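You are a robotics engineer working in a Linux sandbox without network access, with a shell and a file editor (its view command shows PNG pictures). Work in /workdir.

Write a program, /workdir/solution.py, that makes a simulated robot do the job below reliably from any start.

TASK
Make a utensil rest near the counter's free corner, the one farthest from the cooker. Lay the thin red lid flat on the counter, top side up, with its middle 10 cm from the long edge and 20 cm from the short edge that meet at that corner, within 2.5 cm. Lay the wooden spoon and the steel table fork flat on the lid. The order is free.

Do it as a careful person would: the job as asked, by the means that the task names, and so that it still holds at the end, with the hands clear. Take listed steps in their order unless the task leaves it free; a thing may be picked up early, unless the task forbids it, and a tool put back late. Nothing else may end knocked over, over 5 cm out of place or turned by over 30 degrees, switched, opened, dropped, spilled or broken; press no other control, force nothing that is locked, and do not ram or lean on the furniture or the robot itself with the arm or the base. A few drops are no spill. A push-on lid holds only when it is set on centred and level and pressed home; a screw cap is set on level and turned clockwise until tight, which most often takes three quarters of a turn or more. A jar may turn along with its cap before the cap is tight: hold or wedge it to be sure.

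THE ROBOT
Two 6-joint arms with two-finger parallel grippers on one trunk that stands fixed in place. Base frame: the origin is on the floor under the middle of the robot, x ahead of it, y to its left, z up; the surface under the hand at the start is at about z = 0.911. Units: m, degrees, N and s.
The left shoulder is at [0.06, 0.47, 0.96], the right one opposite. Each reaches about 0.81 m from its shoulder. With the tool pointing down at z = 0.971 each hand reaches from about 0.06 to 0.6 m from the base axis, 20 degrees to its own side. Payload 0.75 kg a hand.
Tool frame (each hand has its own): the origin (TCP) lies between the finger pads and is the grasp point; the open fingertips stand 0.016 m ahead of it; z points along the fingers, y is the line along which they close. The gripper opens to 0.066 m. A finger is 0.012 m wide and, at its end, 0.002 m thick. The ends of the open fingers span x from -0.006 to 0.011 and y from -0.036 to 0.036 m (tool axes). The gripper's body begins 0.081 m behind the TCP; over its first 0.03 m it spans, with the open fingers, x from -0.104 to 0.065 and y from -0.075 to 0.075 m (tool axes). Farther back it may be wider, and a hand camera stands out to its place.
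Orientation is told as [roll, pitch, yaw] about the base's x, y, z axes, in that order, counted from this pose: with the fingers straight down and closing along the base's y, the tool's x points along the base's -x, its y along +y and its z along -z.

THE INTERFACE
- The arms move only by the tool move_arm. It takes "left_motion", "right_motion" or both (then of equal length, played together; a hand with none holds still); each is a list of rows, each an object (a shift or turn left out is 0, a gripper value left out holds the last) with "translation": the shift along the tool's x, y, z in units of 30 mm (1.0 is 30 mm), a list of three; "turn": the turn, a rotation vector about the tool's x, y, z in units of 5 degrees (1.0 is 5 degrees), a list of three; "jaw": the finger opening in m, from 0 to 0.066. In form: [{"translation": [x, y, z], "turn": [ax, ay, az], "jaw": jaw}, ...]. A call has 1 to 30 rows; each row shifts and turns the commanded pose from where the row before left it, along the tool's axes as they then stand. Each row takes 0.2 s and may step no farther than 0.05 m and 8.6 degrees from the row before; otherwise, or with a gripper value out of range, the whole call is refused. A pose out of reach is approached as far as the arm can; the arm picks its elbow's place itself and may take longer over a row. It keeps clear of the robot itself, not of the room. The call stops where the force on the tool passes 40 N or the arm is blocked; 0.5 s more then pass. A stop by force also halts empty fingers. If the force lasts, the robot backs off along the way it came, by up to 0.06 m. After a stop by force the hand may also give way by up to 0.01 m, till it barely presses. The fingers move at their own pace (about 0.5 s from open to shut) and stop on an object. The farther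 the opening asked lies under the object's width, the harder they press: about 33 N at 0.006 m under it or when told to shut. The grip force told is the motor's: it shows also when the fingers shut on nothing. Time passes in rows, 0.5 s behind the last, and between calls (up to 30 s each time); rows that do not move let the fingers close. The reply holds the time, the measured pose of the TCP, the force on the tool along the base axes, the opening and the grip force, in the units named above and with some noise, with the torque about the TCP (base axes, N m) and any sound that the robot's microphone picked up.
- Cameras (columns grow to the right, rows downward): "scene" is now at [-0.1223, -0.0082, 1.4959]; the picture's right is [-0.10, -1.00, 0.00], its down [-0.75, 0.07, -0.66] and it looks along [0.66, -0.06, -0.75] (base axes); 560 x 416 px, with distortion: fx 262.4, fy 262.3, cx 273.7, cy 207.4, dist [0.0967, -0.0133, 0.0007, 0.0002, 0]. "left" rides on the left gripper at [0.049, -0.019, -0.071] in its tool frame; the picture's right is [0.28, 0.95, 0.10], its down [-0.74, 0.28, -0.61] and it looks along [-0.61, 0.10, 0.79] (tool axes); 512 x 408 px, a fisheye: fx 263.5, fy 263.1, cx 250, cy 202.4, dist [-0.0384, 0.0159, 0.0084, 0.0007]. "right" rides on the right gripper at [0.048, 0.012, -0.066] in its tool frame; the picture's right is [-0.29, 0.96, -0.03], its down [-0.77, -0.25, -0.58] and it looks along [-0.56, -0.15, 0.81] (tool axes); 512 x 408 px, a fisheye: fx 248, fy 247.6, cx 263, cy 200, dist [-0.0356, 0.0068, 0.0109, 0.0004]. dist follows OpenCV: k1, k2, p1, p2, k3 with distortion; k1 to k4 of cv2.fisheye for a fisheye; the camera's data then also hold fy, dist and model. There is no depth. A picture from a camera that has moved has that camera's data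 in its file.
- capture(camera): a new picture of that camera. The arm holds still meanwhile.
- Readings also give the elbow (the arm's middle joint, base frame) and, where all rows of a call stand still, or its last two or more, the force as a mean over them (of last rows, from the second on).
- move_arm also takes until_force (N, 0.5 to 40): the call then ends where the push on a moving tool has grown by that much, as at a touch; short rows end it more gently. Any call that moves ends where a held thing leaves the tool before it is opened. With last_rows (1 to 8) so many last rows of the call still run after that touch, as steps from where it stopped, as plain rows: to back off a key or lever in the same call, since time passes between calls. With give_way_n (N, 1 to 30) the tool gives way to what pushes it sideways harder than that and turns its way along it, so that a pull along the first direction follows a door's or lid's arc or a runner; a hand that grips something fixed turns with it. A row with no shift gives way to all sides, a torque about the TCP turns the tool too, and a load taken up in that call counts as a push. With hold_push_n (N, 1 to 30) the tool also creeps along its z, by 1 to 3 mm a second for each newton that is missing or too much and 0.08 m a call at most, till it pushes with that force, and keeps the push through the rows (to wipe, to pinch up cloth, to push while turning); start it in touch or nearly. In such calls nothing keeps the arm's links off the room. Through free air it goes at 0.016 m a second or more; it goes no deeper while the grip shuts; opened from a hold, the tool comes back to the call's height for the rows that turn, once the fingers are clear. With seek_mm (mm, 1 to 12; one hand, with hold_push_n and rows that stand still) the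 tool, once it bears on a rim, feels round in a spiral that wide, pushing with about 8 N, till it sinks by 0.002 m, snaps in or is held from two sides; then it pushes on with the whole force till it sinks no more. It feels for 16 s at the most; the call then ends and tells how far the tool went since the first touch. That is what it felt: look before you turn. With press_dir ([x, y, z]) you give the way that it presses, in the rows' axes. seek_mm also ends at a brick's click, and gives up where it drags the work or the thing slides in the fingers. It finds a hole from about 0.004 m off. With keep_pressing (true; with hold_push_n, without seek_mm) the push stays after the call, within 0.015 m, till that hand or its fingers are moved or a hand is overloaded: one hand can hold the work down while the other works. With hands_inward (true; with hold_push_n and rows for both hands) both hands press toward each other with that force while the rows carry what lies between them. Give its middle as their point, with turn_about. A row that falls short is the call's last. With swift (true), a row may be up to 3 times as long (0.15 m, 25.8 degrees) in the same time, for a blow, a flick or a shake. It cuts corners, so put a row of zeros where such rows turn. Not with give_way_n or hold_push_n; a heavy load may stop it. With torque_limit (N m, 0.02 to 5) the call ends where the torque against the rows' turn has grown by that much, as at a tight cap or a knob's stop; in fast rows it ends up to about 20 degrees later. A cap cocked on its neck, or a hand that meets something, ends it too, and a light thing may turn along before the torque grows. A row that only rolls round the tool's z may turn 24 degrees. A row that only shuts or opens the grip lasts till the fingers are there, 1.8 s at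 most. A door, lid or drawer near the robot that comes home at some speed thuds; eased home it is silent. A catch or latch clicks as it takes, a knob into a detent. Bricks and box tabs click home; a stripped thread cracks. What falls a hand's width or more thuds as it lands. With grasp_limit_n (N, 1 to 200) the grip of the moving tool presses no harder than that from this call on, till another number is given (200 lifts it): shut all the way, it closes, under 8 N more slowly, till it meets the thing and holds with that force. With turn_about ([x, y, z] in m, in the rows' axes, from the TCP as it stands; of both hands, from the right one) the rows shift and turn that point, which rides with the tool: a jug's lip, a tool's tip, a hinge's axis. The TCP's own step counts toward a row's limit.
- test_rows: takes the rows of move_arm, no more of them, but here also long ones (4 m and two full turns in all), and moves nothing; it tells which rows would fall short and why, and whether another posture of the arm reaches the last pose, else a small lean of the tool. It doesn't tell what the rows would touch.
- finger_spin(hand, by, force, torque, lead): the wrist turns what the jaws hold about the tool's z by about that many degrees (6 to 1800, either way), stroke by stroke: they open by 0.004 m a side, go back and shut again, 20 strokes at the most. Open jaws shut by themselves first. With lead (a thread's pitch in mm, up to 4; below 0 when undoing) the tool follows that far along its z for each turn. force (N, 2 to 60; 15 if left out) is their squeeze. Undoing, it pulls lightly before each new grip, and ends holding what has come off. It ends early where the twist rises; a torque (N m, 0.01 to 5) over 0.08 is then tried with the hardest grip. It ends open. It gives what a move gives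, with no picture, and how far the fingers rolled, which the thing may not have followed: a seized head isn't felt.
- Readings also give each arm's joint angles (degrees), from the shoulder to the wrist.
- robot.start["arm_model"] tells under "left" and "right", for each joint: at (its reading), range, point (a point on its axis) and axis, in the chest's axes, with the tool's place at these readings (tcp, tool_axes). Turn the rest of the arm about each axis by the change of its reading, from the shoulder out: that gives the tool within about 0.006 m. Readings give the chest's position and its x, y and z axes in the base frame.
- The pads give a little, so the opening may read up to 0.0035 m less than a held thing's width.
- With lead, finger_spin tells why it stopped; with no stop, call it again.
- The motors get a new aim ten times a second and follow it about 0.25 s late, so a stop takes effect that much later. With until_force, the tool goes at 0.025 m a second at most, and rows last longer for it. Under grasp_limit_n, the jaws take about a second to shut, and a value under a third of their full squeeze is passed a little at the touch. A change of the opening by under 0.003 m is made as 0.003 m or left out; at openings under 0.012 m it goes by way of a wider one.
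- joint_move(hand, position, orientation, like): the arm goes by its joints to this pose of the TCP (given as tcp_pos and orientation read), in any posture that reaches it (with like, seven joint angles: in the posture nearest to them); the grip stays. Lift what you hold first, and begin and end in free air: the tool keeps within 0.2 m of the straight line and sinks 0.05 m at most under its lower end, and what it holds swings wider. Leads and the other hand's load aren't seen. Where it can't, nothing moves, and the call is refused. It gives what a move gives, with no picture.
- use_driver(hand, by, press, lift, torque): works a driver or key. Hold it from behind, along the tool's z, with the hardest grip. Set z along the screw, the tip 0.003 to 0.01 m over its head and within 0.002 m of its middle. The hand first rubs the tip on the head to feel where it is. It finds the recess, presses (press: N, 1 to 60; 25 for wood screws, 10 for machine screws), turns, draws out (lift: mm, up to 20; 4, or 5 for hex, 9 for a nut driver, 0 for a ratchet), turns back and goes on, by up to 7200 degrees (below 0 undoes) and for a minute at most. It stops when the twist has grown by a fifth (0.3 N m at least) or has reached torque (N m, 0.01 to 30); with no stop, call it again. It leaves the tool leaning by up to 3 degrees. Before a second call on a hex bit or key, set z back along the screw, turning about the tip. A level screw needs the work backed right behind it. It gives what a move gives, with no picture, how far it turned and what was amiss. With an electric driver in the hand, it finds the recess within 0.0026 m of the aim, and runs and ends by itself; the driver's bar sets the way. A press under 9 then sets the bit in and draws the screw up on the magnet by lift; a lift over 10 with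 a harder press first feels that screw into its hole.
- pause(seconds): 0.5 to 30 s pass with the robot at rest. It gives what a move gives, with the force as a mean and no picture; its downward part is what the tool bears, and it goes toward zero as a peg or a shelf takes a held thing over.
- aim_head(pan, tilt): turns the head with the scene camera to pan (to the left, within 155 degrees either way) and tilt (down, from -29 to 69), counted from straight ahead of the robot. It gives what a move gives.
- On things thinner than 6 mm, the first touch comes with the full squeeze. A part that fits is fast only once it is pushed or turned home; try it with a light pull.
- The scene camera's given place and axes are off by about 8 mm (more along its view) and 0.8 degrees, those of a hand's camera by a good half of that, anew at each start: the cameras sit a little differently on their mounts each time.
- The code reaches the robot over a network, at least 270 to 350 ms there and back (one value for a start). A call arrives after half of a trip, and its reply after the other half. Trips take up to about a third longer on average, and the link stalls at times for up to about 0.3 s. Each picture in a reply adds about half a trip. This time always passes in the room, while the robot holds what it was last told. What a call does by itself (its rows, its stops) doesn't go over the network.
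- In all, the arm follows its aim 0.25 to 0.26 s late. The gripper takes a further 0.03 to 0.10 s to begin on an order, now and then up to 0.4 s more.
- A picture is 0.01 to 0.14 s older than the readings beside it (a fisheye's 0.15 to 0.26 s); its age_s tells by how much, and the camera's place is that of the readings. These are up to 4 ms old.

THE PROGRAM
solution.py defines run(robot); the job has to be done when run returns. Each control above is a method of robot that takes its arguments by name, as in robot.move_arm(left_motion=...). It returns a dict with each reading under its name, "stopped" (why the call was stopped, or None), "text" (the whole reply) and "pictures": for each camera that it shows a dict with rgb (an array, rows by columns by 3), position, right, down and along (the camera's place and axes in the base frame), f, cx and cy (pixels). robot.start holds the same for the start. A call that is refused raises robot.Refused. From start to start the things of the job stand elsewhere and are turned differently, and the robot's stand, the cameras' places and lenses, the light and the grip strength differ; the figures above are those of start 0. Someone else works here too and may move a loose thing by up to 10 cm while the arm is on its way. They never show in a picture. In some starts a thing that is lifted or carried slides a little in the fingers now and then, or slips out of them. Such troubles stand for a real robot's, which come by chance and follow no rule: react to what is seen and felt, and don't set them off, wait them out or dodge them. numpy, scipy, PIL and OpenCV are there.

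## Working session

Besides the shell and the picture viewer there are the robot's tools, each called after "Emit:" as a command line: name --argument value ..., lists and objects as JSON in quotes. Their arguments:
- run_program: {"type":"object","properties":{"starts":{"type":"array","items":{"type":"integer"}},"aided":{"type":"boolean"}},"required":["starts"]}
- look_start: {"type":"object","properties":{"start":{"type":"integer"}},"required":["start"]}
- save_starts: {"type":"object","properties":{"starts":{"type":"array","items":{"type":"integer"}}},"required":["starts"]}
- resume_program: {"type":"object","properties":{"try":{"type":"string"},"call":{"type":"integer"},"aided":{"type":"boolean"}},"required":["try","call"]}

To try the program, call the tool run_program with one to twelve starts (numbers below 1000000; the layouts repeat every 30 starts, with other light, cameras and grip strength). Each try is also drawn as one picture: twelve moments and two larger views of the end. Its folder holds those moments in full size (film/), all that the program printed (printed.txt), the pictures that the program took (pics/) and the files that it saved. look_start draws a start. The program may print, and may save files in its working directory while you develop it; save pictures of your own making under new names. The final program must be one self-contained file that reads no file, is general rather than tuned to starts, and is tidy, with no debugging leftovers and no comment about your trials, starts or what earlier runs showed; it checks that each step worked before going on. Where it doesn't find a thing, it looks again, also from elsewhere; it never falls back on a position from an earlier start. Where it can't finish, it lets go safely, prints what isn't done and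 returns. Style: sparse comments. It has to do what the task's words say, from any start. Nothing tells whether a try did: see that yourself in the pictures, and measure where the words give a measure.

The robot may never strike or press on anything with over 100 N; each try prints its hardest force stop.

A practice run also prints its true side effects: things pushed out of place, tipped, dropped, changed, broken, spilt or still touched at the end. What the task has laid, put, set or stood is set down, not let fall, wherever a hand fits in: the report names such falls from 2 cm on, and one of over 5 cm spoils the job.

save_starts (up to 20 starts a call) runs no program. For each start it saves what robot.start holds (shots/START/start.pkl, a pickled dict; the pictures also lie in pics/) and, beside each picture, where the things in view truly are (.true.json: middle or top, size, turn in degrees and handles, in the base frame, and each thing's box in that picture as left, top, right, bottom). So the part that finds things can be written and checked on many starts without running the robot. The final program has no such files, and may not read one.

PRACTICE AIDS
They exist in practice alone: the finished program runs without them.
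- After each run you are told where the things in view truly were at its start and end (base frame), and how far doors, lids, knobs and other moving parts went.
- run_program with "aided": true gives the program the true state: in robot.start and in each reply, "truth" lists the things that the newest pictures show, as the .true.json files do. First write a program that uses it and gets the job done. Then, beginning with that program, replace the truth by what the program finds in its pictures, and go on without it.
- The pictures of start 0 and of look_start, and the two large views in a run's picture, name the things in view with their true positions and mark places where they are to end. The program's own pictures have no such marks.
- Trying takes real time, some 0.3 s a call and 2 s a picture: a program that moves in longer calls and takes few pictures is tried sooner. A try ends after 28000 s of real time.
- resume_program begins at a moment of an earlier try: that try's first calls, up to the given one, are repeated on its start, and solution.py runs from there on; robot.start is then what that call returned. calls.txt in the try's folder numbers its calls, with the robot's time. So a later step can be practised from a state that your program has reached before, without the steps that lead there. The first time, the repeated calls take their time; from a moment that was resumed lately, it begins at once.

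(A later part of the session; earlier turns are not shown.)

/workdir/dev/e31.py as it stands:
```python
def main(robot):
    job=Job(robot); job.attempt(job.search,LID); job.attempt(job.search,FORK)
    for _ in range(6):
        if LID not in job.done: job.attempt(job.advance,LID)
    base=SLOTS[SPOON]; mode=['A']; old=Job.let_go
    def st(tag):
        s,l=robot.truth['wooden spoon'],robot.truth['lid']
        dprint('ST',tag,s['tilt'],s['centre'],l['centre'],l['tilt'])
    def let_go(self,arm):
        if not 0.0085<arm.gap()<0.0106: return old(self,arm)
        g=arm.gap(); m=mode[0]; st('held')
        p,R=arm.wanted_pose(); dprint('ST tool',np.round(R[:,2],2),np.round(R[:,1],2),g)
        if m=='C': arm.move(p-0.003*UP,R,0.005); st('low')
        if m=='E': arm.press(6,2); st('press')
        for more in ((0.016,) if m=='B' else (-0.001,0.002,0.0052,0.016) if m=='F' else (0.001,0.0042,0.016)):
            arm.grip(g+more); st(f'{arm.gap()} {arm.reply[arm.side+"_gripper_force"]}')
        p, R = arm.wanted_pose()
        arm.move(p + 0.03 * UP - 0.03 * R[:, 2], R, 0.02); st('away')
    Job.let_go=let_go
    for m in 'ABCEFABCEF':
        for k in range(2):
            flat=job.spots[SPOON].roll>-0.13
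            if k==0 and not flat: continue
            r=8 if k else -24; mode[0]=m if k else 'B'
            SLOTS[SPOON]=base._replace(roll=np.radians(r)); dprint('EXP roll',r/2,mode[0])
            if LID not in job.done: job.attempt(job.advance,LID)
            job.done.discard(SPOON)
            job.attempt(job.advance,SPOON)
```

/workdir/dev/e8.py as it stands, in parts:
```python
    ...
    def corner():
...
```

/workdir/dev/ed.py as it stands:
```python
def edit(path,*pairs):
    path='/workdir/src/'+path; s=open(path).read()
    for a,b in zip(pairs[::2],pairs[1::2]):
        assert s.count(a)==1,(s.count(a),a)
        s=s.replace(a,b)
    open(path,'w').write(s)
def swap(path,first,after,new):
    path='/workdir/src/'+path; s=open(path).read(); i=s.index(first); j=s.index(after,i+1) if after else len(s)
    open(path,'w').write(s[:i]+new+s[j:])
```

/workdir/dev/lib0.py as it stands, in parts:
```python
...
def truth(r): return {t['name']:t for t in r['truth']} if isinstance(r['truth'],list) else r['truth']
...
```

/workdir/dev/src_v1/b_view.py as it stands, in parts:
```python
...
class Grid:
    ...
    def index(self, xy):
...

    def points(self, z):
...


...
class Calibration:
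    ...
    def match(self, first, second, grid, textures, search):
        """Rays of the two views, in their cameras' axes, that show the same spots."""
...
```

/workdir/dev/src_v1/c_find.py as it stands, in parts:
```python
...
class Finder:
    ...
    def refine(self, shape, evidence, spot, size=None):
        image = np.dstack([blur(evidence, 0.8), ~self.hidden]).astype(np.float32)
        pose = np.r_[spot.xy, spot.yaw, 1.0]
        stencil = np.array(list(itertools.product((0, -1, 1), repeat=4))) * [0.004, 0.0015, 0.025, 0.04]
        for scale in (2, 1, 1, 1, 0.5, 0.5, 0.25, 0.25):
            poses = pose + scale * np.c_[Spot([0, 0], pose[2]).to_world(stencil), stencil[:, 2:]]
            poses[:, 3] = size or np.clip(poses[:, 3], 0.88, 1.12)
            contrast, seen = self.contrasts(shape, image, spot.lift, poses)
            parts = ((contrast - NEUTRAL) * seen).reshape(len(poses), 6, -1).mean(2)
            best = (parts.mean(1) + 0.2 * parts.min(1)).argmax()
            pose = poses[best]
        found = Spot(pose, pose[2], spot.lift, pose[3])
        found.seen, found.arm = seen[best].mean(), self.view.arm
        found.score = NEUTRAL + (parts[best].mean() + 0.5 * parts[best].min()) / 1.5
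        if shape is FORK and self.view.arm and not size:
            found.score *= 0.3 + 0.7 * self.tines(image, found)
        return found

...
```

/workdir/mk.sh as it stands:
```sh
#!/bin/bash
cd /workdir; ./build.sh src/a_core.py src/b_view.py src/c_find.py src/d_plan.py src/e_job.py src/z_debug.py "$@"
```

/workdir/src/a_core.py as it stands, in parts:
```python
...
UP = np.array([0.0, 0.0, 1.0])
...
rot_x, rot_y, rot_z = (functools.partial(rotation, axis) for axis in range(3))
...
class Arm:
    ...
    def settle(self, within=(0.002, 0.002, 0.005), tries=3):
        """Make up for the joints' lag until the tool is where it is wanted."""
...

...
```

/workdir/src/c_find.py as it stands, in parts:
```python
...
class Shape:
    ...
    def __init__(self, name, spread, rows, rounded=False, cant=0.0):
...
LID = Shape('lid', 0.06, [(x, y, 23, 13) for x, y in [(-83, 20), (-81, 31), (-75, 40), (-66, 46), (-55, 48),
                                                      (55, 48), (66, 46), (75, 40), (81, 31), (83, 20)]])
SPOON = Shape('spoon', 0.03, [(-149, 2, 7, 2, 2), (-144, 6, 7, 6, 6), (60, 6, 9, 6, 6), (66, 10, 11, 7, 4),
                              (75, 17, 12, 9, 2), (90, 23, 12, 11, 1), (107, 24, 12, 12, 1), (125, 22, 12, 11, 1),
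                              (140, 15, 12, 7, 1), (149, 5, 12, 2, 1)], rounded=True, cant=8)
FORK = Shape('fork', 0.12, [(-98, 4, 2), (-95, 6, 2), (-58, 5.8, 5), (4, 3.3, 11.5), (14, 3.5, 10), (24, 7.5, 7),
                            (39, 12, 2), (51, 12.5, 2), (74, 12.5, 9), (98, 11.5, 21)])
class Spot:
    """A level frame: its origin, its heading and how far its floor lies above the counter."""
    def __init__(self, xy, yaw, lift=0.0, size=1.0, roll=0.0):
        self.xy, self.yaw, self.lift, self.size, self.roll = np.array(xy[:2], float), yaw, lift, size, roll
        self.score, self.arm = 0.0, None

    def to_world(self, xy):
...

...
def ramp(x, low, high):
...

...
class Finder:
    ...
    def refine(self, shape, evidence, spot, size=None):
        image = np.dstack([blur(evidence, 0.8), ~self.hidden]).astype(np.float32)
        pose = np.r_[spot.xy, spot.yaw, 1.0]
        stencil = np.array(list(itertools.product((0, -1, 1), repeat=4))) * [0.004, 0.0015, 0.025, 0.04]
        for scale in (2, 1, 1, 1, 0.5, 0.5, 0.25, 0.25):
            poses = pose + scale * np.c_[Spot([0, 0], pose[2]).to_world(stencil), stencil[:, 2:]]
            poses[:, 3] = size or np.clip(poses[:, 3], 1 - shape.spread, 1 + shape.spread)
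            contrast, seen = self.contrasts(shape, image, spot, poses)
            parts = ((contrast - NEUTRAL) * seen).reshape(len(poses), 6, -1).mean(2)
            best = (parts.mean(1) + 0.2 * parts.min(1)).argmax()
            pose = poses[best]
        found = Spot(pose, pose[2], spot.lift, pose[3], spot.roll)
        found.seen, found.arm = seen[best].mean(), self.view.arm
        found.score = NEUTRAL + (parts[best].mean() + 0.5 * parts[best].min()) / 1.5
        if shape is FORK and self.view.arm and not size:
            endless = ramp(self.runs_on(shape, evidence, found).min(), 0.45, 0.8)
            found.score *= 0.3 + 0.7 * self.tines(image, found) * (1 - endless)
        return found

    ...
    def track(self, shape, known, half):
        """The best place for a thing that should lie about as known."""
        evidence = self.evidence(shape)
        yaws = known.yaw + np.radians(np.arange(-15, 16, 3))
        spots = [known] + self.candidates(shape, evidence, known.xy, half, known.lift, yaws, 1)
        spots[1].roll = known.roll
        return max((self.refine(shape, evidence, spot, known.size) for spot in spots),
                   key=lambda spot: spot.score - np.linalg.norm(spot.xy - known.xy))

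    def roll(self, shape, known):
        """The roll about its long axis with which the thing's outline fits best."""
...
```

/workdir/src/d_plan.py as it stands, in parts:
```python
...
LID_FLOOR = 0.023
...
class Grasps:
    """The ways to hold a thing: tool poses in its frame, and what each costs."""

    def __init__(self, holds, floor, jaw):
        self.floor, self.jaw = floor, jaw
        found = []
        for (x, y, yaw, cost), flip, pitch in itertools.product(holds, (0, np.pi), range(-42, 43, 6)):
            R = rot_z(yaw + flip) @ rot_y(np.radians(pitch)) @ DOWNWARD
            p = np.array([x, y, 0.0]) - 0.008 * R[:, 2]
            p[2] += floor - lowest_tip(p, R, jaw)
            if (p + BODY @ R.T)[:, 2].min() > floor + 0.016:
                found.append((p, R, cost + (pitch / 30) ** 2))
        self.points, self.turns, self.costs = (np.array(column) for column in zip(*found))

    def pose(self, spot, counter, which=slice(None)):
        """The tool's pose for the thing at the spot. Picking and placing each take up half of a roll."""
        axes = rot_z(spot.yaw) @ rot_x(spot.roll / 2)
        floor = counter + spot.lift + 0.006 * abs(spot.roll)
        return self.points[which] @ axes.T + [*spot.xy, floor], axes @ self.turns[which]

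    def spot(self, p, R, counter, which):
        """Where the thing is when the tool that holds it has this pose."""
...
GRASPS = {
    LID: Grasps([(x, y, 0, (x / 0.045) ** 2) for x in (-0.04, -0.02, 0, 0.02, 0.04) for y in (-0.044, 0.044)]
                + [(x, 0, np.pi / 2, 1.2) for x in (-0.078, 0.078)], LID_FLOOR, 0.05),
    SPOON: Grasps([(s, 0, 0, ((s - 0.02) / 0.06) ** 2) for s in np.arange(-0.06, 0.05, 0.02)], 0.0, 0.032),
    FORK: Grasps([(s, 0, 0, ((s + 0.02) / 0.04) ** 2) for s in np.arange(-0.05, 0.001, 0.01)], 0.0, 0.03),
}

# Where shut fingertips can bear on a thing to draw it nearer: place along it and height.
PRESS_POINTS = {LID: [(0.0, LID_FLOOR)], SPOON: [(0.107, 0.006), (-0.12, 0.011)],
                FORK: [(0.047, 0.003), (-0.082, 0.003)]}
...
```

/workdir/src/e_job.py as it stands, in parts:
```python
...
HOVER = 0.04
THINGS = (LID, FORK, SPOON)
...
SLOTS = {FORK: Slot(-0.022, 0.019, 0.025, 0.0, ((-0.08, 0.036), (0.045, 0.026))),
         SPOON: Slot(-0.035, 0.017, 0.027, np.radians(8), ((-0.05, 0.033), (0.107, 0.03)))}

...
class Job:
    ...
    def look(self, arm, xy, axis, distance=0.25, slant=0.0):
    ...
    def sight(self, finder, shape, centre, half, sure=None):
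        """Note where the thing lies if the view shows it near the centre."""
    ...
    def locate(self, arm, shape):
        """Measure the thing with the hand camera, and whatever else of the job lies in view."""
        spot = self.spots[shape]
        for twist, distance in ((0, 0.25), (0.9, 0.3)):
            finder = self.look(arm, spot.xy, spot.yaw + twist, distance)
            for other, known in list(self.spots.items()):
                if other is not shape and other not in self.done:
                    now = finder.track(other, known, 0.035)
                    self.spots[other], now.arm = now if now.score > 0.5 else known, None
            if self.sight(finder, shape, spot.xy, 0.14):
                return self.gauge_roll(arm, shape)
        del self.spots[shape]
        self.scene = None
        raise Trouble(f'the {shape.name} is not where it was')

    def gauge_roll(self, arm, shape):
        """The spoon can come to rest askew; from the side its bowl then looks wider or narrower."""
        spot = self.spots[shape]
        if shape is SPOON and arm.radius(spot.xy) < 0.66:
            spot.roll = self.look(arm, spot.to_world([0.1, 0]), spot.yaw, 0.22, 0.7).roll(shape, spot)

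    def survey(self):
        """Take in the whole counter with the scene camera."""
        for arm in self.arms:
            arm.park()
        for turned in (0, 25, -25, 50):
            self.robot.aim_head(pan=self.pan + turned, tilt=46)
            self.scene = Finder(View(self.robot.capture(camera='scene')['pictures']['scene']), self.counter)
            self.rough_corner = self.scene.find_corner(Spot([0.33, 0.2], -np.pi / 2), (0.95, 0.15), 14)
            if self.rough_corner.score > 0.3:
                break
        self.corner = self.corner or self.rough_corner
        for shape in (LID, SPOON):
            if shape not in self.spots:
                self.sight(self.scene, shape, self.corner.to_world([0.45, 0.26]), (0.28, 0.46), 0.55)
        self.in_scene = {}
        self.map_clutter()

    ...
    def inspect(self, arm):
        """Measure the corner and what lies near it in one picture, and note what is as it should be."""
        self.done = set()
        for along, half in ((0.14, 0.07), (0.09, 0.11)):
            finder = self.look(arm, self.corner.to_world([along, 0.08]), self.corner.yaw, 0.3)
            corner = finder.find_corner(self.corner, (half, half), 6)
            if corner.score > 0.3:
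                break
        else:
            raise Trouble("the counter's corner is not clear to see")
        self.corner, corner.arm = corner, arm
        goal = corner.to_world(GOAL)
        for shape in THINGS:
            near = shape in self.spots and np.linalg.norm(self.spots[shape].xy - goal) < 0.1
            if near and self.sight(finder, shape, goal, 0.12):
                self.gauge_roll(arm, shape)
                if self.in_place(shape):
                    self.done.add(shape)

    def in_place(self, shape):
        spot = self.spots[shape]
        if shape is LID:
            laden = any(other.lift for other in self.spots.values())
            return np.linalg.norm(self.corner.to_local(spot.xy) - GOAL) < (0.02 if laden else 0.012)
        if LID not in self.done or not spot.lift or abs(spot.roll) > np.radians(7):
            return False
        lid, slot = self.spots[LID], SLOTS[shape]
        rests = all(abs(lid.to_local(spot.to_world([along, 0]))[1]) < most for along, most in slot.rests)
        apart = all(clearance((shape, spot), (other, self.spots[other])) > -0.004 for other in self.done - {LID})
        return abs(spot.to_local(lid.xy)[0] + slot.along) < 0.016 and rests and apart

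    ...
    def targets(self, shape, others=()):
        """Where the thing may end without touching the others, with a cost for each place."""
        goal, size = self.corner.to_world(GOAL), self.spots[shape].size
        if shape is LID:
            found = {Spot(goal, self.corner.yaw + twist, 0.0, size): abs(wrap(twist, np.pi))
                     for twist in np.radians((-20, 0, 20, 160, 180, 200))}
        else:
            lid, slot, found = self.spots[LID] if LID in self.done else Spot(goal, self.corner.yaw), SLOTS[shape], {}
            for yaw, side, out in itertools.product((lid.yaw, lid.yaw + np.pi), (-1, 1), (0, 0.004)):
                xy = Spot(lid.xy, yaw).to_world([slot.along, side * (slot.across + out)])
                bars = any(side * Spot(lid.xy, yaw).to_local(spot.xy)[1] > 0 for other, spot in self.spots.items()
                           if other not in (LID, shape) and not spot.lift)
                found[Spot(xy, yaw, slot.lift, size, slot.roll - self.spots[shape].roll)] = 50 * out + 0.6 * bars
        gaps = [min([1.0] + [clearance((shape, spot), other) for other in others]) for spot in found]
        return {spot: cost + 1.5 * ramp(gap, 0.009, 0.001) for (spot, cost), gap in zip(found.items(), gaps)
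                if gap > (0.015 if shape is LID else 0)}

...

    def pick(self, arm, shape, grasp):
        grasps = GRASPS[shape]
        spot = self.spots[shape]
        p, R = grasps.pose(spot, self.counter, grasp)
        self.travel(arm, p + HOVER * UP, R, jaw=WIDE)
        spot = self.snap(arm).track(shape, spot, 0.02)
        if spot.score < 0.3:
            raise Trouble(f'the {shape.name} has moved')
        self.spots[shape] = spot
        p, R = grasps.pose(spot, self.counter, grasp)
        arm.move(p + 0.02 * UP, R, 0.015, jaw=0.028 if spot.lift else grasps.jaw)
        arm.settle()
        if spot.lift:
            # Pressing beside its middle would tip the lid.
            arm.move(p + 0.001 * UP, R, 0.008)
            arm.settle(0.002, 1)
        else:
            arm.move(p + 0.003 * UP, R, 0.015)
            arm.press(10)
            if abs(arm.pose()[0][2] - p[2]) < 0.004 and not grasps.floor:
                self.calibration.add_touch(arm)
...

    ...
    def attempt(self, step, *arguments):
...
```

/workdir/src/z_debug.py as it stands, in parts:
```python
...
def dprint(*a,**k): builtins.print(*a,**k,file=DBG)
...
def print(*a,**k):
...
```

```bash
cd /workdir && cat > dev/t23.py <<'EOF'
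import sys,re
for run_ in sys.argv[1:]:
    print('\n'+run_)
    for l in open(f'/workdir/runs/{run_}/dbg.txt'):
        if l.startswith('EXP'): print('\n'+l[4:].strip(),end=' '); z=None
        if l.startswith('ST tool'): print(re.sub(' +',' ',l[8:].strip()),end=' ')
        elif l.startswith('ST'):
            a,s,lid,t=re.match(r'ST (.*?) (\[.*?\]) (\[.*?\]) (\d+)',l).groups(); v=eval(s)+eval(lid)[:2]; z=z or v
            d=[round(1000*(x-y)) for x,y in zip(v,z)]; z=v
            print('|',a,''.join(f'{n}{x:+d}' for n,x in zip(('x','y','z','Lx','Ly'),d) if x),'LT'+t if t!='0' else '',end=' ')
        if 'ROLL' in l: print('| meas',l.split()[2],end=' ')
        if 'TROUBLE in advance' in l: print('TROUBLE',l[21:50].strip(),end=' ')
EOF
python3 dev/t23.py 026_start123 026_start121 | sed -E 's/ +/ /g'
```

```text
026_start123

roll -12.0 B | meas -2.8 | held 12 [-0.18 0.01 -0.98] [-0.98 0.03 0.18] 0.0097 | 0.0257 0.1 14 z-3 | away 14 | meas -19.4 
roll 4.0 A | held 8 [-0.24 0.01 -0.97] [-0.97 0.02 0.24] 0.0097 | 0.0112 1.6 1 z-1 | 0.014 0.1 1 | 0.0261 0.0 1 | away 1 | meas 2.8 
roll -12.0 B | held 16 [-0.23 0.01 -0.97] [-0.97 0.03 0.23] 0.0097 | 0.0257 0.0 0 x-2z-1 | away 0 | meas -3.6 
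roll 4.0 B | held 3 [ 0.1 -0.11 -0.99] [ 0.99 -0.03 0.1 ] 0.0099 | 0.0259 0.1 14 x+2y-1z-1 | away 14 | meas -19.3 
roll 4.0 C | held 7 [-0.24 0.01 -0.97] [-0.97 0.02 0.24] 0.0097 | low 4 | 0.0112 0.7 1 y-1 | 0.014 0.1 1 y+1 | 0.0261 0.0 1 | away 1 | meas 3.7 
roll -12.0 B | held 19 [-0.24 0.01 -0.97] [-0.97 0.03 0.24] 0.0097 | 0.0257 0.0 14 x-1z-2 | away 14 | meas -19.6 
roll 4.0 E | held 8 [-0.24 0.01 -0.97] [-0.97 0.02 0.24] 0.0097 | press 8 | 0.0133 0.0 4 x-1z-1Lx+1 | 0.014 0.1 1 x+1 | 0.0261 0.1 1 | away 1 | meas 3.0 
roll -12.0 B | held 17 [-0.23 0.01 -0.97] [-0.97 0.03 0.23] 0.0097 | 0.0257 0.1 0 x-2z-1 | away 0 | meas -4.5 
roll 4.0 F | held 4 [ 0.11 -0.11 -0.99] [ 0.99 -0.02 0.11] 0.0099 | 0.0104 7.9 4 | 0.0115 0.3 10 z-2 | 0.0155 0.0 14 x+1 | 0.0256 0.0 14 | away 14 | meas -18.9 
roll 4.0 A | held 8 [-0.23 0.01 -0.97] [-0.97 0.02 0.23] 0.0097 | 0.0112 1.8 1 z-1 | 0.014 0.2 1 | 0.0261 0.1 1 | away 1 | meas 2.9 
roll -12.0 B | held 15 [-0.23 0. -0.97] [-0.97 0.02 0.23] 0.0097 | 0.0257 0.1 14 z-3 | away 14 | meas -19.3 
roll 4.0 B | held 8 [-0.24 0.01 -0.97] [-0.97 0.02 0.24] 0.0097 | 0.0257 0.0 1 x-1z-1 | away 1 | meas 3.7 
roll -12.0 B | held 16 [-0.24 0.01 -0.97] [-0.97 0.03 0.24] 0.0097 | 0.0257 0.0 0 x-2z-2 | away 0 | meas -4.0 
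roll 4.0 C | held 4 [ 0.1 -0.11 -0.99] [ 0.99 -0.02 0.1 ] 0.0099 | low 0 x+1 | 0.011 0.1 1 | 0.014 0.1 1 | 0.0259 0.0 1 | away 1 | meas -2.5 
roll -12.0 B | held 13 [-0.19 0. -0.98] [ 0.98 -0.02 -0.19] 0.0099 | 0.0259 0.1 14 y+1z-2 | away 14 | meas -19.3 
roll 4.0 E | held 8 [-0.24 0. -0.97] [-0.97 0.02 0.24] 0.0097 | press 8 | 0.0112 1.5 2 z-1 | 0.014 0.0 1 | 0.0261 0.2 1 | away 1 | meas 3.3 
roll -12.0 B | held 16 [-0.24 0. -0.97] [-0.97 0.02 0.24] 0.0097 | 0.0257 0.0 0 x-2z-3 | away 0 | meas -3.5 
roll 4.0 F | held 3 [ 0.1 -0.11 -0.99] [ 0.99 -0.02 0.1 ] 0.0099 | 0.0104 9.3 3 y-1 | 0.0115 0.6 12 z-3Lx-1 | 0.0155 0.0 14 x+1 | 0.0256 0.0 14 | away 14 | meas -19.6 
026_start121

roll -12.0 B | meas -3.2 | held 11 [-0.18 0.49 -0.85] [ 0.98 0.05 -0.18] 0.0099 | 0.0258 0.0 14 z-6 | away 14 | meas -18.7 
roll 4.0 A | held 8 [ 0.23 0.01 -0.97] [0.97 0.06 0.23] 0.0099 | 0.011 0.7 1 Lx-1 | 0.014 0.0 1 | 0.026 0.0 1 | away 1 | meas -3.2 
roll -12.0 B | held 13 [-0.18 -0.01 -0.98] [ 0.98 0.07 -0.18] 0.0099 | 0.026 0.1 14 z-1 | away 14 | meas -18.9 
roll 4.0 B | held 8 [ 0.23 0.01 -0.97] [-0.97 -0.06 -0.23] 0.0097 | 0.0258 0.1 1 x+1z-1 | away 1 | meas -3.5 
roll -12.0 B | held 9 [-0.18 -0.01 -0.98] [ 0.98 0.06 -0.18] 0.0099 | 0.026 0.0 14 z-3 | away 14 | meas -19.0 
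roll 4.0 C | held 8 [ 0.23 0.01 -0.97] [0.97 0.06 0.23] 0.0099 | low 8 x+1z-1 | 0.0113 1.3 0 | 0.0143 0.0 1 | 0.0262 0.0 1 | away 1 | meas -3.2 
roll -12.0 B | held 9 [-0.18 -0.01 -0.98] [ 0.98 0.07 -0.18] 0.0099 | 0.026 0.1 14 x+1y-1z-1 | away 14 | meas -18.2 
roll 4.0 E | held 8 [ 0.23 0.01 -0.97] [0.97 0.06 0.23] 0.0099 | press 8 | 0.0113 1.9 0 | 0.0143 0.0 1 | 0.0262 0.1 1 | away 1 | meas -3.5 
roll -12.0 B | held 9 [-0.18 -0.01 -0.98] [-0.98 -0.06 0.18] 0.0099 | 0.0258 0.1 14 y-1z-2 | away 14 | meas -18.9 
roll 4.0 F | held 8 [ 0.23 0.01 -0.97] [0.97 0.05 0.23] 0.0099 | 0.0103 9.2 8 | 0.0115 0.2 1 x+1y-1z-1 | 0.0154 0.1 1 | 0.0253 0.1 1 | away 1 | meas -2.5 
roll -12.0 B | held 10 [-0.19 -0.01 -0.98] [ 0.98 0.06 -0.19] 0.0099 | 0.026 0.1 14 x+1z-1 | away 14 | meas -19.1 
roll 4.0 A | held 9 [ 0.23 0.01 -0.97] [0.97 0.05 0.23] 0.0099 | 0.0113 1.4 2 z-1Lx-1 | 0.0143 0.0 1 y-1 | 0.0262 0.0 1 | away 1 | meas -3.2 
roll -12.0 B | held 9 [-0.18 -0.01 -0.98] [ 0.98 0.05 -0.18] 0.0099 | 0.026 0.1 14 x+1z-1 | away 14 | meas -18.8 
roll 4.0 B | held 8 [ 0.23 0.01 -0.97] [0.97 0.05 0.23] 0.0099 | 0.0258 0.0 1 x+1 | away 1 | meas -3.2 
roll -12.0 B | held 13 [-0.18 -0.01 -0.98] [ 0.98 0.05 -0.18] 0.0099 | 0.026 0.1 14 z-2 | away 14 | meas -19.2 
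roll 4.0 C | held 8 [ 0.23 0.01 -0.97] [0.97 0.05 0.23] 0.0099 | low 6 x+1y-1z-1 | 0.0113 1.4 1 | 0.0143 0.1 1 | 0.0262 0.0 1 | away 1 | meas -2.6 
roll -12.0 B | held 9 [-0.19 -0.01 -0.98] [ 0.98 0.05 -0.19] 0.0099 | 0.026 0.0 14 z-1 | away 14 | meas -17.6 
roll 4.0 E | held 7 [ 0.22 0.01 -0.98] [0.97 0.04 0.22] 0.0099 | press 7 | 0.011 0.9 0 Lx-1 | 0.014 0.1 1 | 0.026 0.0 1 | away 1 | meas -2.9 
roll -12.0 B | held 10 [-0.18 -0.01 -0.98] [-0.98 -0.04 0.18] 0.0099 | 0.0258 0.1 14 z-1 | away 14 | meas -18.8 
roll 4.0 F | held 8 [ 0.23 0.01 -0.97] [0.97 0.04 0.23] 0.0099 | 0.0103 8.3 8 | 0.0115 0.0 1 Lx-1 | 0.0154 0.1 1 x+1 | 0.0253 0.1 1 | away 1 | meas -2.7 
```

```bash
cd /workdir && cat > /tmp/e3.py <<'EOF'
exec(open('/workdir/dev/ed.py').read())
edit('c_find.py',"        self.score, self.arm = 0.0, None\n","        self.score, self.askew, self.arm = 0.0, 0.0, None\n",
"        spots[1].roll = known.roll\n","",
"        found = Spot(pose, pose[2], spot.lift, pose[3], spot.roll)\n","        found = Spot(pose, pose[2], spot.lift, pose[3])\n")
edit('d_plan.py','''        """The tool's pose for the thing at the spot. Picking and placing each take up half of a roll."""
        axes = rot_z(spot.yaw) @ rot_x(spot.roll / 2)
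        floor = counter + spot.lift + 0.006 * abs(spot.roll)
        return self.points[which] @ axes.T + [*spot.xy, floor], axes @ self.turns[which]
''','''        axes = rot_z(spot.yaw) @ rot_x(spot.roll)
        return self.points[which] @ axes.T + [*spot.xy, counter + spot.lift], axes @ self.turns[which]
''',
"    def __init__(self, holds, floor, jaw):","    def __init__(self, holds, floor, jaw, roll=0):",
"            R = rot_z(yaw + flip) @ rot_y(","            R = rot_x(np.radians(roll)) @ rot_z(yaw + flip) @ rot_y(",
"0.02)], 0.0, 0.032),","0.02)], 0.0, 0.032, -8),")
edit('e_job.py',"0.027, np.radians(8), ","0.027, np.radians(6), ",
"            spot.roll = self.look(","            spot.askew = self.look(",
"abs(spot.roll) > np.radians(7)","abs(spot.askew) > np.radians(8)",
"found[Spot(xy, yaw, slot.lift, size, slot.roll - self.spots[shape].roll)]","found[Spot(xy, yaw, LID_FLOOR + 0.002, size, roll)]",
'''            for yaw, side, out in itertools''','''            roll = slot.roll - np.clip(self.spots[shape].askew, -0.27, 0.27)
            for yaw, side, out in itertools''')
EOF
python3 /tmp/e3.py
python3 - <<'EOF'
s=open('/workdir/dev/e31.py').read()
s=s[:s.index("    for m in 'ABCEF")]+'''    for r in (6,6,-14,6,6,-14,6,6,6):
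        mode[0]='A' if r>0 else 'C'
        SLOTS[SPOON]=base._replace(roll=np.radians(r)); dprint('EXP roll',r,mode[0])
        if LID not in job.done: job.attempt(job.advance,LID)
        job.done.discard(SPOON)
        job.attempt(job.advance,SPOON)
'''
open('/workdir/dev/e32.py','w').write(s)
EOF
./mk.sh dev/e32.py
```

```text
1528 solution.py
```

Emit:
run_program --starts '[123,128,141,135]' --aided true

```text
start 123: the program ran to its end; ended at 456 s after 213 calls; force stops 0; side effects: none; picture: runs/027_start123/film.png
truly, at the start (base frame, m): lid middle [0.356, -0.777, 0.928], turned -91.0 degrees; laminate counter top [0.58, -1.079, 0.91], turned -93.0 degrees; wooden spoon middle [0.537, -0.601, 0.917], turned 94.0 degrees; fork middle [0.663, -0.439, 0.921], turned 71.0 degrees
truly, at the end (base frame, m): lid middle [0.316, -0.469, 0.928], turned -92.0 degrees; laminate counter top [0.58, -1.079, 0.91], turned -93.0 degrees; wooden spoon middle [0.301, -0.502, 0.943], turned 88.0 degrees; fork middle [0.663, -0.439, 0.921], turned 71.0 degrees
truly, parts that move: pepper mill head turns from 0 (shut) to 360 (open) degrees: 0 at the start, 0 to 0 on the way, 0 at the end
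the spoon has moved
calls 214 t 455

start 128: the program ran to its end; ended at 467 s after 202 calls; force stops 0; side effects: none; picture: runs/027_start128/film.png
truly, at the start (base frame, m): lid middle [0.396, -0.36, 0.923], turned -89.0 degrees; wooden spoon middle [0.613, -0.124, 0.912], turned -52.0 degrees; fork middle [0.669, 0.089, 0.916], turned -30.0 degrees
truly, at the end (base frame, m): lid middle [0.419, 0.05, 0.923], turned -96.0 degrees; laminate counter top [0.693, -0.546, 0.905], turned -91.0 degrees; wooden spoon middle [0.401, 0.017, 0.938], turned 84.0 degrees; fork middle [0.669, 0.089, 0.916], turned -30.0 degrees
truly, parts that move: pepper mill head turns from 0 (shut) to 360 (open) degrees: 0 at the start, 0 to 0 on the way, 0 at the end
calls 203 t 466

start 141: the program ran to its end; ended at 502 s after 225 calls; force stops 0; side effects: wooden spoon doesn't lie flat; picture: runs/027_start141/film.png
truly, at the start (base frame, m): lid middle [0.4, -0.263, 0.934], turned -37.0 degrees; laminate counter top [0.629, -0.58, 0.916], turned -91.0 degrees; wooden spoon middle [0.679, 0.038, 0.924], turned 100.0 degrees; fork middle [0.496, -0.037, 0.927], turned -64.0 degrees
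truly, at the end (base frame, m): lid middle [0.362, 0.022, 0.934], turned -95.0 degrees; laminate counter top [0.629, -0.58, 0.916], turned -91.0 degrees; wooden spoon middle [0.342, -0.011, 0.95], turned 84.0 degrees; fork middle [0.496, -0.037, 0.927], turned -64.0 degrees
truly, parts that move: pepper mill head turns from 0 (shut) to 360 (open) degrees: 0 at the start, 0 to 0 on the way, 0 at the end
the right arm stopped: stopped in row 1 (right hand): the held thing l
the left arm stopped: stopped in row 1 (left hand): the held thing lef
calls 226 t 502

start 135: the program ran to its end; ended at 674 s after 296 calls; force stops 0; side effects: wooden spoon doesn't lie flat; picture: runs/027_start135/film.png
truly, at the start (base frame, m): lid middle [0.413, -0.25, 0.926], turned -46.0 degrees; laminate counter top [0.701, -0.381, 0.907], turned -90.0 degrees; wooden spoon middle [0.558, -0.092, 0.915], turned -8.0 degrees; fork middle [0.486, 0.066, 0.918], turned -170.0 degrees
truly, at the end (base frame, m): lid middle [0.408, 0.218, 0.926], turned -90.0 degrees; laminate counter top [0.701, -0.381, 0.907], turned -90.0 degrees; wooden spoon middle [0.392, 0.255, 0.941], turned -91.0 degrees; fork middle [0.526, 0.046, 0.918], turned -160.0 degrees
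truly, parts that move: pepper mill head turns from 0 (shut) to 360 (open) degrees: 0 at the start, 0 to 0 on the way, 0 at the end
the left arm stopped: stopped in row 5 (left hand): the held thing lef
calls 297 t 673
```

```bash
cd /workdir && python3 dev/t23.py 027_start{123,128,141,135} | sed -E 's/ +/ /g'
```

```text
027_start123

roll 6 A | meas -2.4 TROUBLE the spoon has moved 
roll 6 A | meas -1.9 | held 5 [ 0. -0. -1.] [-1. 0.03 -0. ] 0.0101 | 0.0113 0.9 1 z-1 | 0.0142 0.0 1 | 0.0263 0.0 1 | away 1 | meas 2.7 
roll -14 C | held 14 [-0.41 -0.2 -0.89] [-0.91 0.02 0.42] 0.0101 | low 14 | 0.0113 0.8 14 | 0.0144 0.0 14 | 0.0263 0.0 14 Lx+1 | away 14 | meas -19.6 
roll 6 A | held 2 [-0.23 0.01 -0.97] [-0.97 0.02 0.23] 0.0099 | 0.0113 1.6 13 | 0.0144 0.1 14 | 0.0254 0.1 14 | away 14 | meas -12.9 
roll 6 A | held 1 [-0.18 0.11 -0.98] [-0.98 0.03 0.19] 0.0099 | 0.011 0.7 4 x+1 | 0.014 0.1 9 x-2 | 0.0259 0.1 14 | away 14 | meas -12.6 
roll -14 C | held 14 [ 0.16 0.2 -0.96] [-0.99 0.02 -0.16] 0.0101 | low 14 | 0.0112 0.3 16 | 0.0142 0.0 5 x+2 | 0.0263 0.1 1 | away 1 | meas 3.4 
roll 6 A | held 1 [ 0.1 0.21 -0.97] [-1. 0.03 -0.09] 0.0103 | 0.0117 0.8 1 x+1y-1 | 0.0148 0.0 1 | 0.0266 0.1 1 | away 1 | meas 3.4 
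roll 6 A | held 10 [ 0.1 0.21 -0.97] [-1. 0.03 -0.09] 0.0101 | 0.0112 0.2 13 | 0.0142 0.1 14 | 0.0263 0.1 14 | away 14 | meas -12.7 
roll 6 A | held 1 [-0.18 0.11 -0.98] [-0.98 0.04 0.19] 0.0099 | 0.0112 0.8 1 x+1 | 0.014 0.0 1 | 0.0261 0.1 1 | away 1 | meas 3.3 
027_start128

roll 6 A 
roll 6 A | meas -2.1 | held 6 [ 0.01 0.5 -0.87] [-1. 0.02 0. ] 0.0105 | 0.0119 1.2 1 x-1z-1 | 0.015 0.1 1 | 0.0269 0.1 1 | away 1 x-1y-2Lx-1Ly-2 | meas 2.7 
roll -14 C | meas 2.9 
roll 6 A | held 4 [ 0.08 -0.11 -0.99] [-1. 0.05 -0.09] 0.0102 | 0.0112 0.4 14 x-1z-1 | 0.0143 0.1 14 | 0.0262 0.1 14 | away 14 | meas -13.0 
roll 6 A | held 1 [-0.19 -0.3 -0.93] [-0.98 0.04 0.19] 0.0095 | 0.0109 0.9 1 y-1Lx-2 | 0.0136 0.1 1 x+1Lx+1 | 0.0252 0.0 1 x+3y-1Lx+4Ly-1 | away 1 Lx+1 | meas 2.7 
roll -14 C | held 16 [ 0.41 -0.13 -0.9 ] [-0.91 0.05 -0.42] 0.0102 | low 16 x+1 | 0.0112 0.8 1 x-1Lx-2 | 0.0136 0.0 0 LT1 | 0.0252 0.1 12 x-5y+1z+2Lx-4 LT11 | away 14 x+6y-1z-2Lx+6 | meas -12.6 
roll 6 A | held 1 [-0.2 -0.3 -0.93] [-0.98 0.07 0.18] 0.0095 | 0.0105 1.3 1 x+2Lx-2Ly-1 | 0.0136 0.0 1 Lx+1 | 0.0252 0.1 1 x+3y-1Lx+5Ly-1 | away 1 | meas 3.0 
roll 6 A | held 10 [ 0.08 -0.11 -0.99] [-0.99 0.09 -0.09] 0.0099 | 0.0109 0.7 12 x-1 | 0.0136 0.1 15 LT1 | 0.0258 0.0 18 x-6y+1z+1Lx-3 LT4 | away 1 x+2y+1z-1Ly+1 | meas 3.6 
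roll 6 A | held 1 [ 0.09 -0.11 -0.99] [-0.99 0.09 -0.1 ] 0.0102 | 0.0116 1.4 0 x-1 | 0.0143 0.0 1 x+1 | 0.0265 0.1 1 | away 1 | meas 3.4 
027_start141
TROUBLE the right arm stopped: stoppe 
roll 6 A 
roll 6 A 
roll -14 C | meas -16.5 | held 12 [ 0.09 -0.32 -0.94] [ 0.99 -0.07 0.11] 0.0095 | low 12 y-1z-1 | 0.0106 0.1 13 | 0.0137 0.0 14 | 0.0256 0.0 18 x-3Lx-2 LT4 | away 14 x+2Lx+1Ly+1 | meas -13.5 
roll 6 A | held 1 [-0.21 -0.19 -0.96] [-0.98 0.07 0.2 ] 0.0094 | 0.0108 1.5 1 x+3y-1Lx+1 | 0.0135 0.0 1 | 0.025 0.0 1 x+2y-1Lx+5Ly-1 | away 1 x+1y+1 | meas 1.7 
roll 6 A | held 1 [ 0.06 -0.11 -0.99] [-0.99 0.09 -0.07] 0.0097 | 0.0135 0.0 1 | 0.014 0.1 1 | 0.0261 0.1 1 | away 1 | meas 2.4 
roll -14 C | held 13 [ 0.4 -0.14 -0.91] [ 0.91 -0.08 0.41] 0.0101 | low 11 x+1y-1 | 0.0112 1.0 1 x-2y+1Lx-2 | 0.014 0.0 1 | 0.0256 0.1 24 x-7z+1Lx-3 LT10 | away 1 x+17y-1z-1Lx+4 | meas 2.4 
roll 6 A TROUBLE the left arm stopped: stopped 
roll 6 A | meas -13.0 | held 1 [-0.2 -0.19 -0.96] [-0.98 0.09 0.19] 0.0094 | 0.0108 1.5 1 x+1Lx-3 | 0.0133 0.0 1 x+1y-1Lx+1Ly-1 | 0.0248 0.1 1 x+3Lx+4Ly-1 | away 1 | meas 2.0 
roll 6 A | held 9 [ 0.06 -0.11 -0.99] [-0.99 0.1 -0.07] 0.0099 | 0.011 0.3 10 x-2Lx-1 | 0.014 0.0 14 x-1y-1 | 0.0259 0.0 14 | away 14 | meas -13.7 
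027_start135

roll 6 A | held 0 [-0.03 -0.67 -0.74] [ 1. -0. -0.03] 0.0105 | 0.0118 1.5 2 y-1Lx-1Ly-1 | 0.0145 0.1 1 x+1Lx+1 | 0.0265 0.1 14 x+6y+1Lx+4 | away 14 x-1y+1Ly+1 | meas -19.1 
roll 6 A | held 7 [ 0.23 0. -0.97] [-0.97 -0. -0.23] 0.0097 | 0.011 0.8 1 | 0.014 0.0 2 x-1 LT1 | 0.0253 0.2 4 x-7y-1Lx-5 LT14 | away 14 x+9y+1Lx+6 | meas -19.3 
roll -14 C | held 13 [-0.11 -0. -0.99] [-0.99 -0. 0.11] 0.0097 | low 13 | 0.0107 0.5 12 | 0.0138 0.1 14 | 0.0238 0.1 14 x+2Lx+4 | away 14 x-1Lx-1 | meas -19.2 
roll 6 A | held 4 [ 0.23 -0. -0.97] [ 0.97 -0.01 0.23] 0.0097 | 0.0103 28.0 12 x-2y+1Lx+1 | 0.014 0.0 11 x+1z+1Lx-1 LT3 | 0.025 0.1 6 x-7Lx-4 LT13 | away 14 x+9z-1Lx+5 | meas -19.4 
roll 6 A | held 5 [ 0.23 -0. -0.97] [ 0.97 -0. 0.23] 0.0097 | 0.0112 3.0 3 x-1 | 0.0138 0.0 3 x-1Lx-1 LT3 | 0.0248 0.0 2 x-5z+1Lx-4 LT14 | away 14 x+6z-1Lx+5 | meas -19.4 
roll -14 C | held 13 [-0.11 0. -0.99] [ 0.99 -0.01 -0.11] 0.0097 | low 13 | 0.011 1.2 14 x+1Lx-2 | 0.0135 0.1 14 Lx+1 | 0.025 0.0 14 x+4y-1Lx+5Ly-1 | away 14 x-1y+1Lx-1 | meas -19.0 
roll 6 A | held 14 [ 0.01 -0.17 -0.98] [ 0.53 0.84 -0.14] 0.0097 | 0.011 0.3 14 | 0.014 0.0 13 | 0.0253 0.0 13 | away 13 
roll 6 A | meas -12.1 TROUBLE the left arm stopped: stopped 
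roll 6 A | meas 0.3 | held 5 [-0.04 0. -1. ] [ 1. -0.04 -0.04] 0.01 | 0.011 0.1 9 y+1z-1Lx-1 | 0.014 0.0 14 x+1 | 0.026 0.1 14 | away 14 | meas -19.0 
```

```bash
cd /workdir && cat > /tmp/e4.py <<'EOF'
exec(open('/workdir/dev/ed.py').read())
edit('d_plan.py',
"    def __init__(self, holds, floor, jaw, roll=0):","    def __init__(self, holds, floor, jaw):",
"            R = rot_x(np.radians(roll)) @ rot_z(yaw + flip) @ rot_y(","            R = rot_z(yaw + flip) @ rot_y(",
"0.02)], 0.0, 0.032, -8),","0.02)], 0.0, 0.032),",
'''
# Where shut''','''ROCKING = {side: Grasps([(0.107, side * 0.018, 0, 0)], 0.0, 0.0) for side in (-1, 1)}

# Where shut''')
edit('e_job.py',"0.027, np.radians(6), ","0.0275, np.radians(-2), ",
"found[Spot(xy, yaw, LID_FLOOR + 0.002, size, roll)]","found[Spot(xy, yaw, slot.lift, size, slot.roll)]",
"            roll = slot.roll - np.clip(self.spots[shape].askew, -0.27, 0.27)\n","",
"                return self.gauge_roll(arm, shape)\n","                return\n",
'''            if near and self.sight(finder, shape, goal, 0.12):
                self.gauge_roll(arm, shape)
                if self.in_place(shape):
                    self.done.add(shape)
''','''            if near and self.sight(finder, shape, goal, 0.12) and self.in_place(shape):
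                if shape is not SPOON or self.spoon_is_level(arm):
                    self.done.add(shape)

    def spoon_is_level(self, arm):
        """The spoon can come to rest askew; from the side its bowl then looks wider or narrower."""
        spot = self.spots[SPOON]
        spot.askew = self.look(arm, spot.to_world([0.1, 0]), spot.yaw, 0.22, 0.7).roll(SPOON, spot)
        return abs(spot.askew) < np.radians(8)
''',
" or not spot.lift or abs(spot.askew) > np.radians(8):"," or not spot.lift:",
'''    def pick(self, arm, shape, grasp):
        grasps = GRASPS[shape]
        spot = self.spots[shape]
''','''    def approach(self, arm, shape, grasps, grasp):
        """Bring the fingers just over their place on the thing, after a close look; returns the tool's pose there."""
        spot = self.spots[shape]
''',
'''jaw=0.028 if spot.lift else grasps.jaw)
        arm.settle()
        if spot.lift:
''','''jaw=min(grasps.jaw, 0.028) if spot.lift else grasps.jaw)
        arm.settle()
        return p, R

    def rock(self, arm, height):
        """Tip the spoon level with a fingertip on the raised side of its bowl."""
        touches = ROCKING[np.sign(self.spots[SPOON].askew)]
        slack = arm.slack(*touches.pose(self.spots[SPOON], self.counter))
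        p, R = self.approach(arm, SPOON, touches, (touches.costs + 9 * ramp(slack, 20, 2)).argmin())
        for z, step in ((height, 0.004), (0.018, 0.002), (HOVER, 0.02)):
            arm.move(p + z * UP, R, step)

    def pick(self, arm, shape, grasp):
        grasps = GRASPS[shape]
        p, R = self.approach(arm, shape, grasps, grasp)
        if self.spots[shape].lift:
''')
swap('e_job.py','    def gauge_roll(','    def survey(','')
EOF
python3 /tmp/e4.py
cat > dev/e33.py <<'EOF'
def main(robot):
    job=Job(robot); job.attempt(job.search,LID); job.attempt(job.search,FORK)
    for shape in THINGS:
        for _ in range(6):
            if shape not in job.done and not job.spots[SPOON].askew: job.attempt(job.advance,shape)
    def st(tag):
        s,l=robot.truth['wooden spoon'],robot.truth['lid']
        dprint('ST',tag,s['tilt'],s['centre'],l['centre'],l['tilt'])
    arm=job.corner.arm; mv_=arm.move
    def move(*a,**k): mv_(*a,**k); st('')
    arm.move=move
    for h in (7,7,4,4,1,1,10,10,5,5):
        s=job.spots[SPOON]; s.askew=1 if s.askew>-0.14 else -1
        dprint('EXP h',h,'side',s.askew,'fork',robot.truth['fork']['centre'],robot.truth['fork']['tilt'])
        job.attempt(job.rock,arm,h/1000); job.attempt(job.inspect,arm)
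EOF
./mk.sh dev/e33.py
```

```text
1530 solution.py
```

Emit:
run_program --starts '[123,128,141,135]' --aided true

```text
start 123: the program ran to its end; ended at 456 s after 196 calls; force stops 0; side effects: wooden spoon doesn't lie flat; picture: runs/028_start123/film.png
truly, at the start (base frame, m): lid middle [0.356, -0.777, 0.928], turned -91.0 degrees; laminate counter top [0.58, -1.079, 0.91], turned -93.0 degrees; wooden spoon middle [0.537, -0.601, 0.917], turned 94.0 degrees; fork middle [0.663, -0.439, 0.921], turned 71.0 degrees
truly, at the end (base frame, m): lid middle [0.315, -0.47, 0.928], turned -94.0 degrees; laminate counter top [0.58, -1.079, 0.91], turned -93.0 degrees; wooden spoon middle [0.331, -0.509, 0.943], turned 87.0 degrees; fork middle [0.293, -0.494, 0.945], turned 87.0 degrees
truly, parts that move: pepper mill head turns from 0 (shut) to 360 (open) degrees: 0 at the start, 0 to 0 on the way, 0 at the end
calls 197 t 455

start 128: the program ran to its end; ended at 488 s after 173 calls; force stops 0; side effects: wooden spoon doesn't lie flat; picture: runs/028_start128/film.png
truly, at the start (base frame, m): lid middle [0.396, -0.36, 0.923], turned -89.0 degrees; wooden spoon middle [0.613, -0.124, 0.912], turned -52.0 degrees; fork middle [0.669, 0.089, 0.916], turned -30.0 degrees
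truly, at the end (base frame, m): lid middle [0.417, 0.054, 0.923], turned -97.0 degrees; laminate counter top [0.693, -0.546, 0.905], turned -91.0 degrees; wooden spoon middle [0.62, -0.119, 0.912], turned -56.0 degrees; fork middle [0.4, 0.079, 0.94], turned -95.0 degrees
truly, parts that move: pepper mill head turns from 0 (shut) to 360 (open) degrees: 0 at the start, 0 to 0 on the way, 0 at the end
the spoon has moved
the spoon has moved
the spoon has moved
the spoon has moved
the spoon has moved
the spoon has moved
the spoon has moved
the spoon has moved
the spoon has moved
the spoon has moved
calls 174 t 487

start 141: the program ran to its end; ended at 56 s after 21 calls; force stops 0; side effects: none; picture: runs/028_start141/film.png
truly, at the start (base frame, m): lid middle [0.4, -0.263, 0.934], turned -37.0 degrees; laminate counter top [0.629, -0.58, 0.916], turned -91.0 degrees; wooden spoon middle [0.679, 0.038, 0.924], turned 100.0 degrees; fork middle [0.496, -0.037, 0.927], turned -64.0 degrees
truly, at the end (base frame, m): lid middle [0.4, -0.263, 0.934], turned -37.0 degrees; wooden spoon middle [0.679, 0.038, 0.924], turned 100.0 degrees; fork middle [0.496, -0.037, 0.927], turned -64.0 degrees; potato masher middle [0.639, -0.413, 0.946], turned 116.0 degrees
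truly, parts that move: pepper mill head turns from 0 (shut) to 360 (open) degrees: 0 at the start, 0 to 0 on the way, 0 at the end; citrus press lever turns from 143 (shut) to 0 (open) degrees: -0 at the start, -0 to -0 on the way, -0 at the end
CRASH KeyError(<<run_path>.Shape object at 0x7fdc23598b90>)

start 135: the program ran to its end; ended at 274 s after 95 calls; force stops 0; side effects: wooden spoon doesn't lie flat; picture: runs/028_start135/film.png
truly, at the start (base frame, m): lid middle [0.413, -0.25, 0.926], turned -46.0 degrees; laminate counter top [0.701, -0.381, 0.907], turned -90.0 degrees; wooden spoon middle [0.558, -0.092, 0.915], turned -8.0 degrees; fork middle [0.486, 0.066, 0.918], turned -170.0 degrees
truly, at the end (base frame, m): lid middle [0.363, -0.115, 0.926], turned -89.0 degrees; wooden spoon middle [0.474, 0.022, 0.915], turned -6.0 degrees; fork middle [0.437, 0.093, 0.918], turned -171.0 degrees; potato masher middle [0.642, -0.426, 0.937], turned 133.0 degrees
truly, parts that move: pepper mill head turns from 0 (shut) to 360 (open) degrees: 0 at the start, 0 to 0 on the way, 0 at the end
CRASH AttributeError("'NoneType' object has no attribute 'move'")
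```

```bash
cd /workdir && python3 dev/t23.py 028_start{123,128,141,135} | sed -E 's/ +/ /g'
```

```text
028_start123
| meas 2.8 
h 7 side 1 fork [0.293, -0.494, 0.945] 1 | 1 | 14 x-2 | 14 | 14 | meas -13.6 
h 7 side -1 fork [0.293, -0.494, 0.945] 1 | 14 | 0 x+2 | 1 | 1 | meas 2.8 
h 4 side 1 fork [0.293, -0.494, 0.945] 1 | 1 | 15 x-2 | 14 | 14 | meas -13.6 
h 4 side -1 fork [0.293, -0.494, 0.945] 1 | 14 | 4 x+3 | 1 x-1 | 1 | meas 2.9 
h 1 side 1 fork [0.293, -0.494, 0.945] 1 | 1 | 30 x-4z+1 | 14 x+2y-1z-1 | 14 | meas -13.4 
h 1 side -1 fork [0.293, -0.494, 0.945] 1 | 14 | 20 x+7z+1Lx+1 LT4 | 1 x-5z-1Lx-1 | 1 | meas 3.3 
h 10 side 1 fork [0.293, -0.494, 0.945] 1 | 1 | 0 | 1 | 1 | meas 3.4 
h 10 side 1 fork [0.293, -0.494, 0.945] 1 | 1 | 5 x-1 | 14 x-1 | 14 | meas -13.6 
h 5 side -1 fork [0.293, -0.494, 0.945] 1 | 14 | 8 x+3z+1 | 1 x-1z-1 | 1 | meas 2.8 
h 5 side 1 fork [0.293, -0.494, 0.945] 1 | 1 | 14 x-2 | 14 | 14 | meas -13.4 
028_start128

h 7 side 1 fork [0.4, 0.079, 0.94] 1 
h 7 side 1 fork [0.4, 0.079, 0.94] 1 
h 4 side 1 fork [0.4, 0.079, 0.94] 1 
h 4 side 1 fork [0.4, 0.079, 0.94] 1 
h 1 side 1 fork [0.4, 0.079, 0.94] 1 
h 1 side 1 fork [0.4, 0.079, 0.94] 1 
h 10 side 1 fork [0.4, 0.079, 0.94] 1 
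h 10 side 1 fork [0.4, 0.079, 0.94] 1 
h 5 side 1 fork [0.4, 0.079, 0.94] 1 
h 5 side 1 fork [0.4, 0.079, 0.94] 1 
028_start141

028_start135
```

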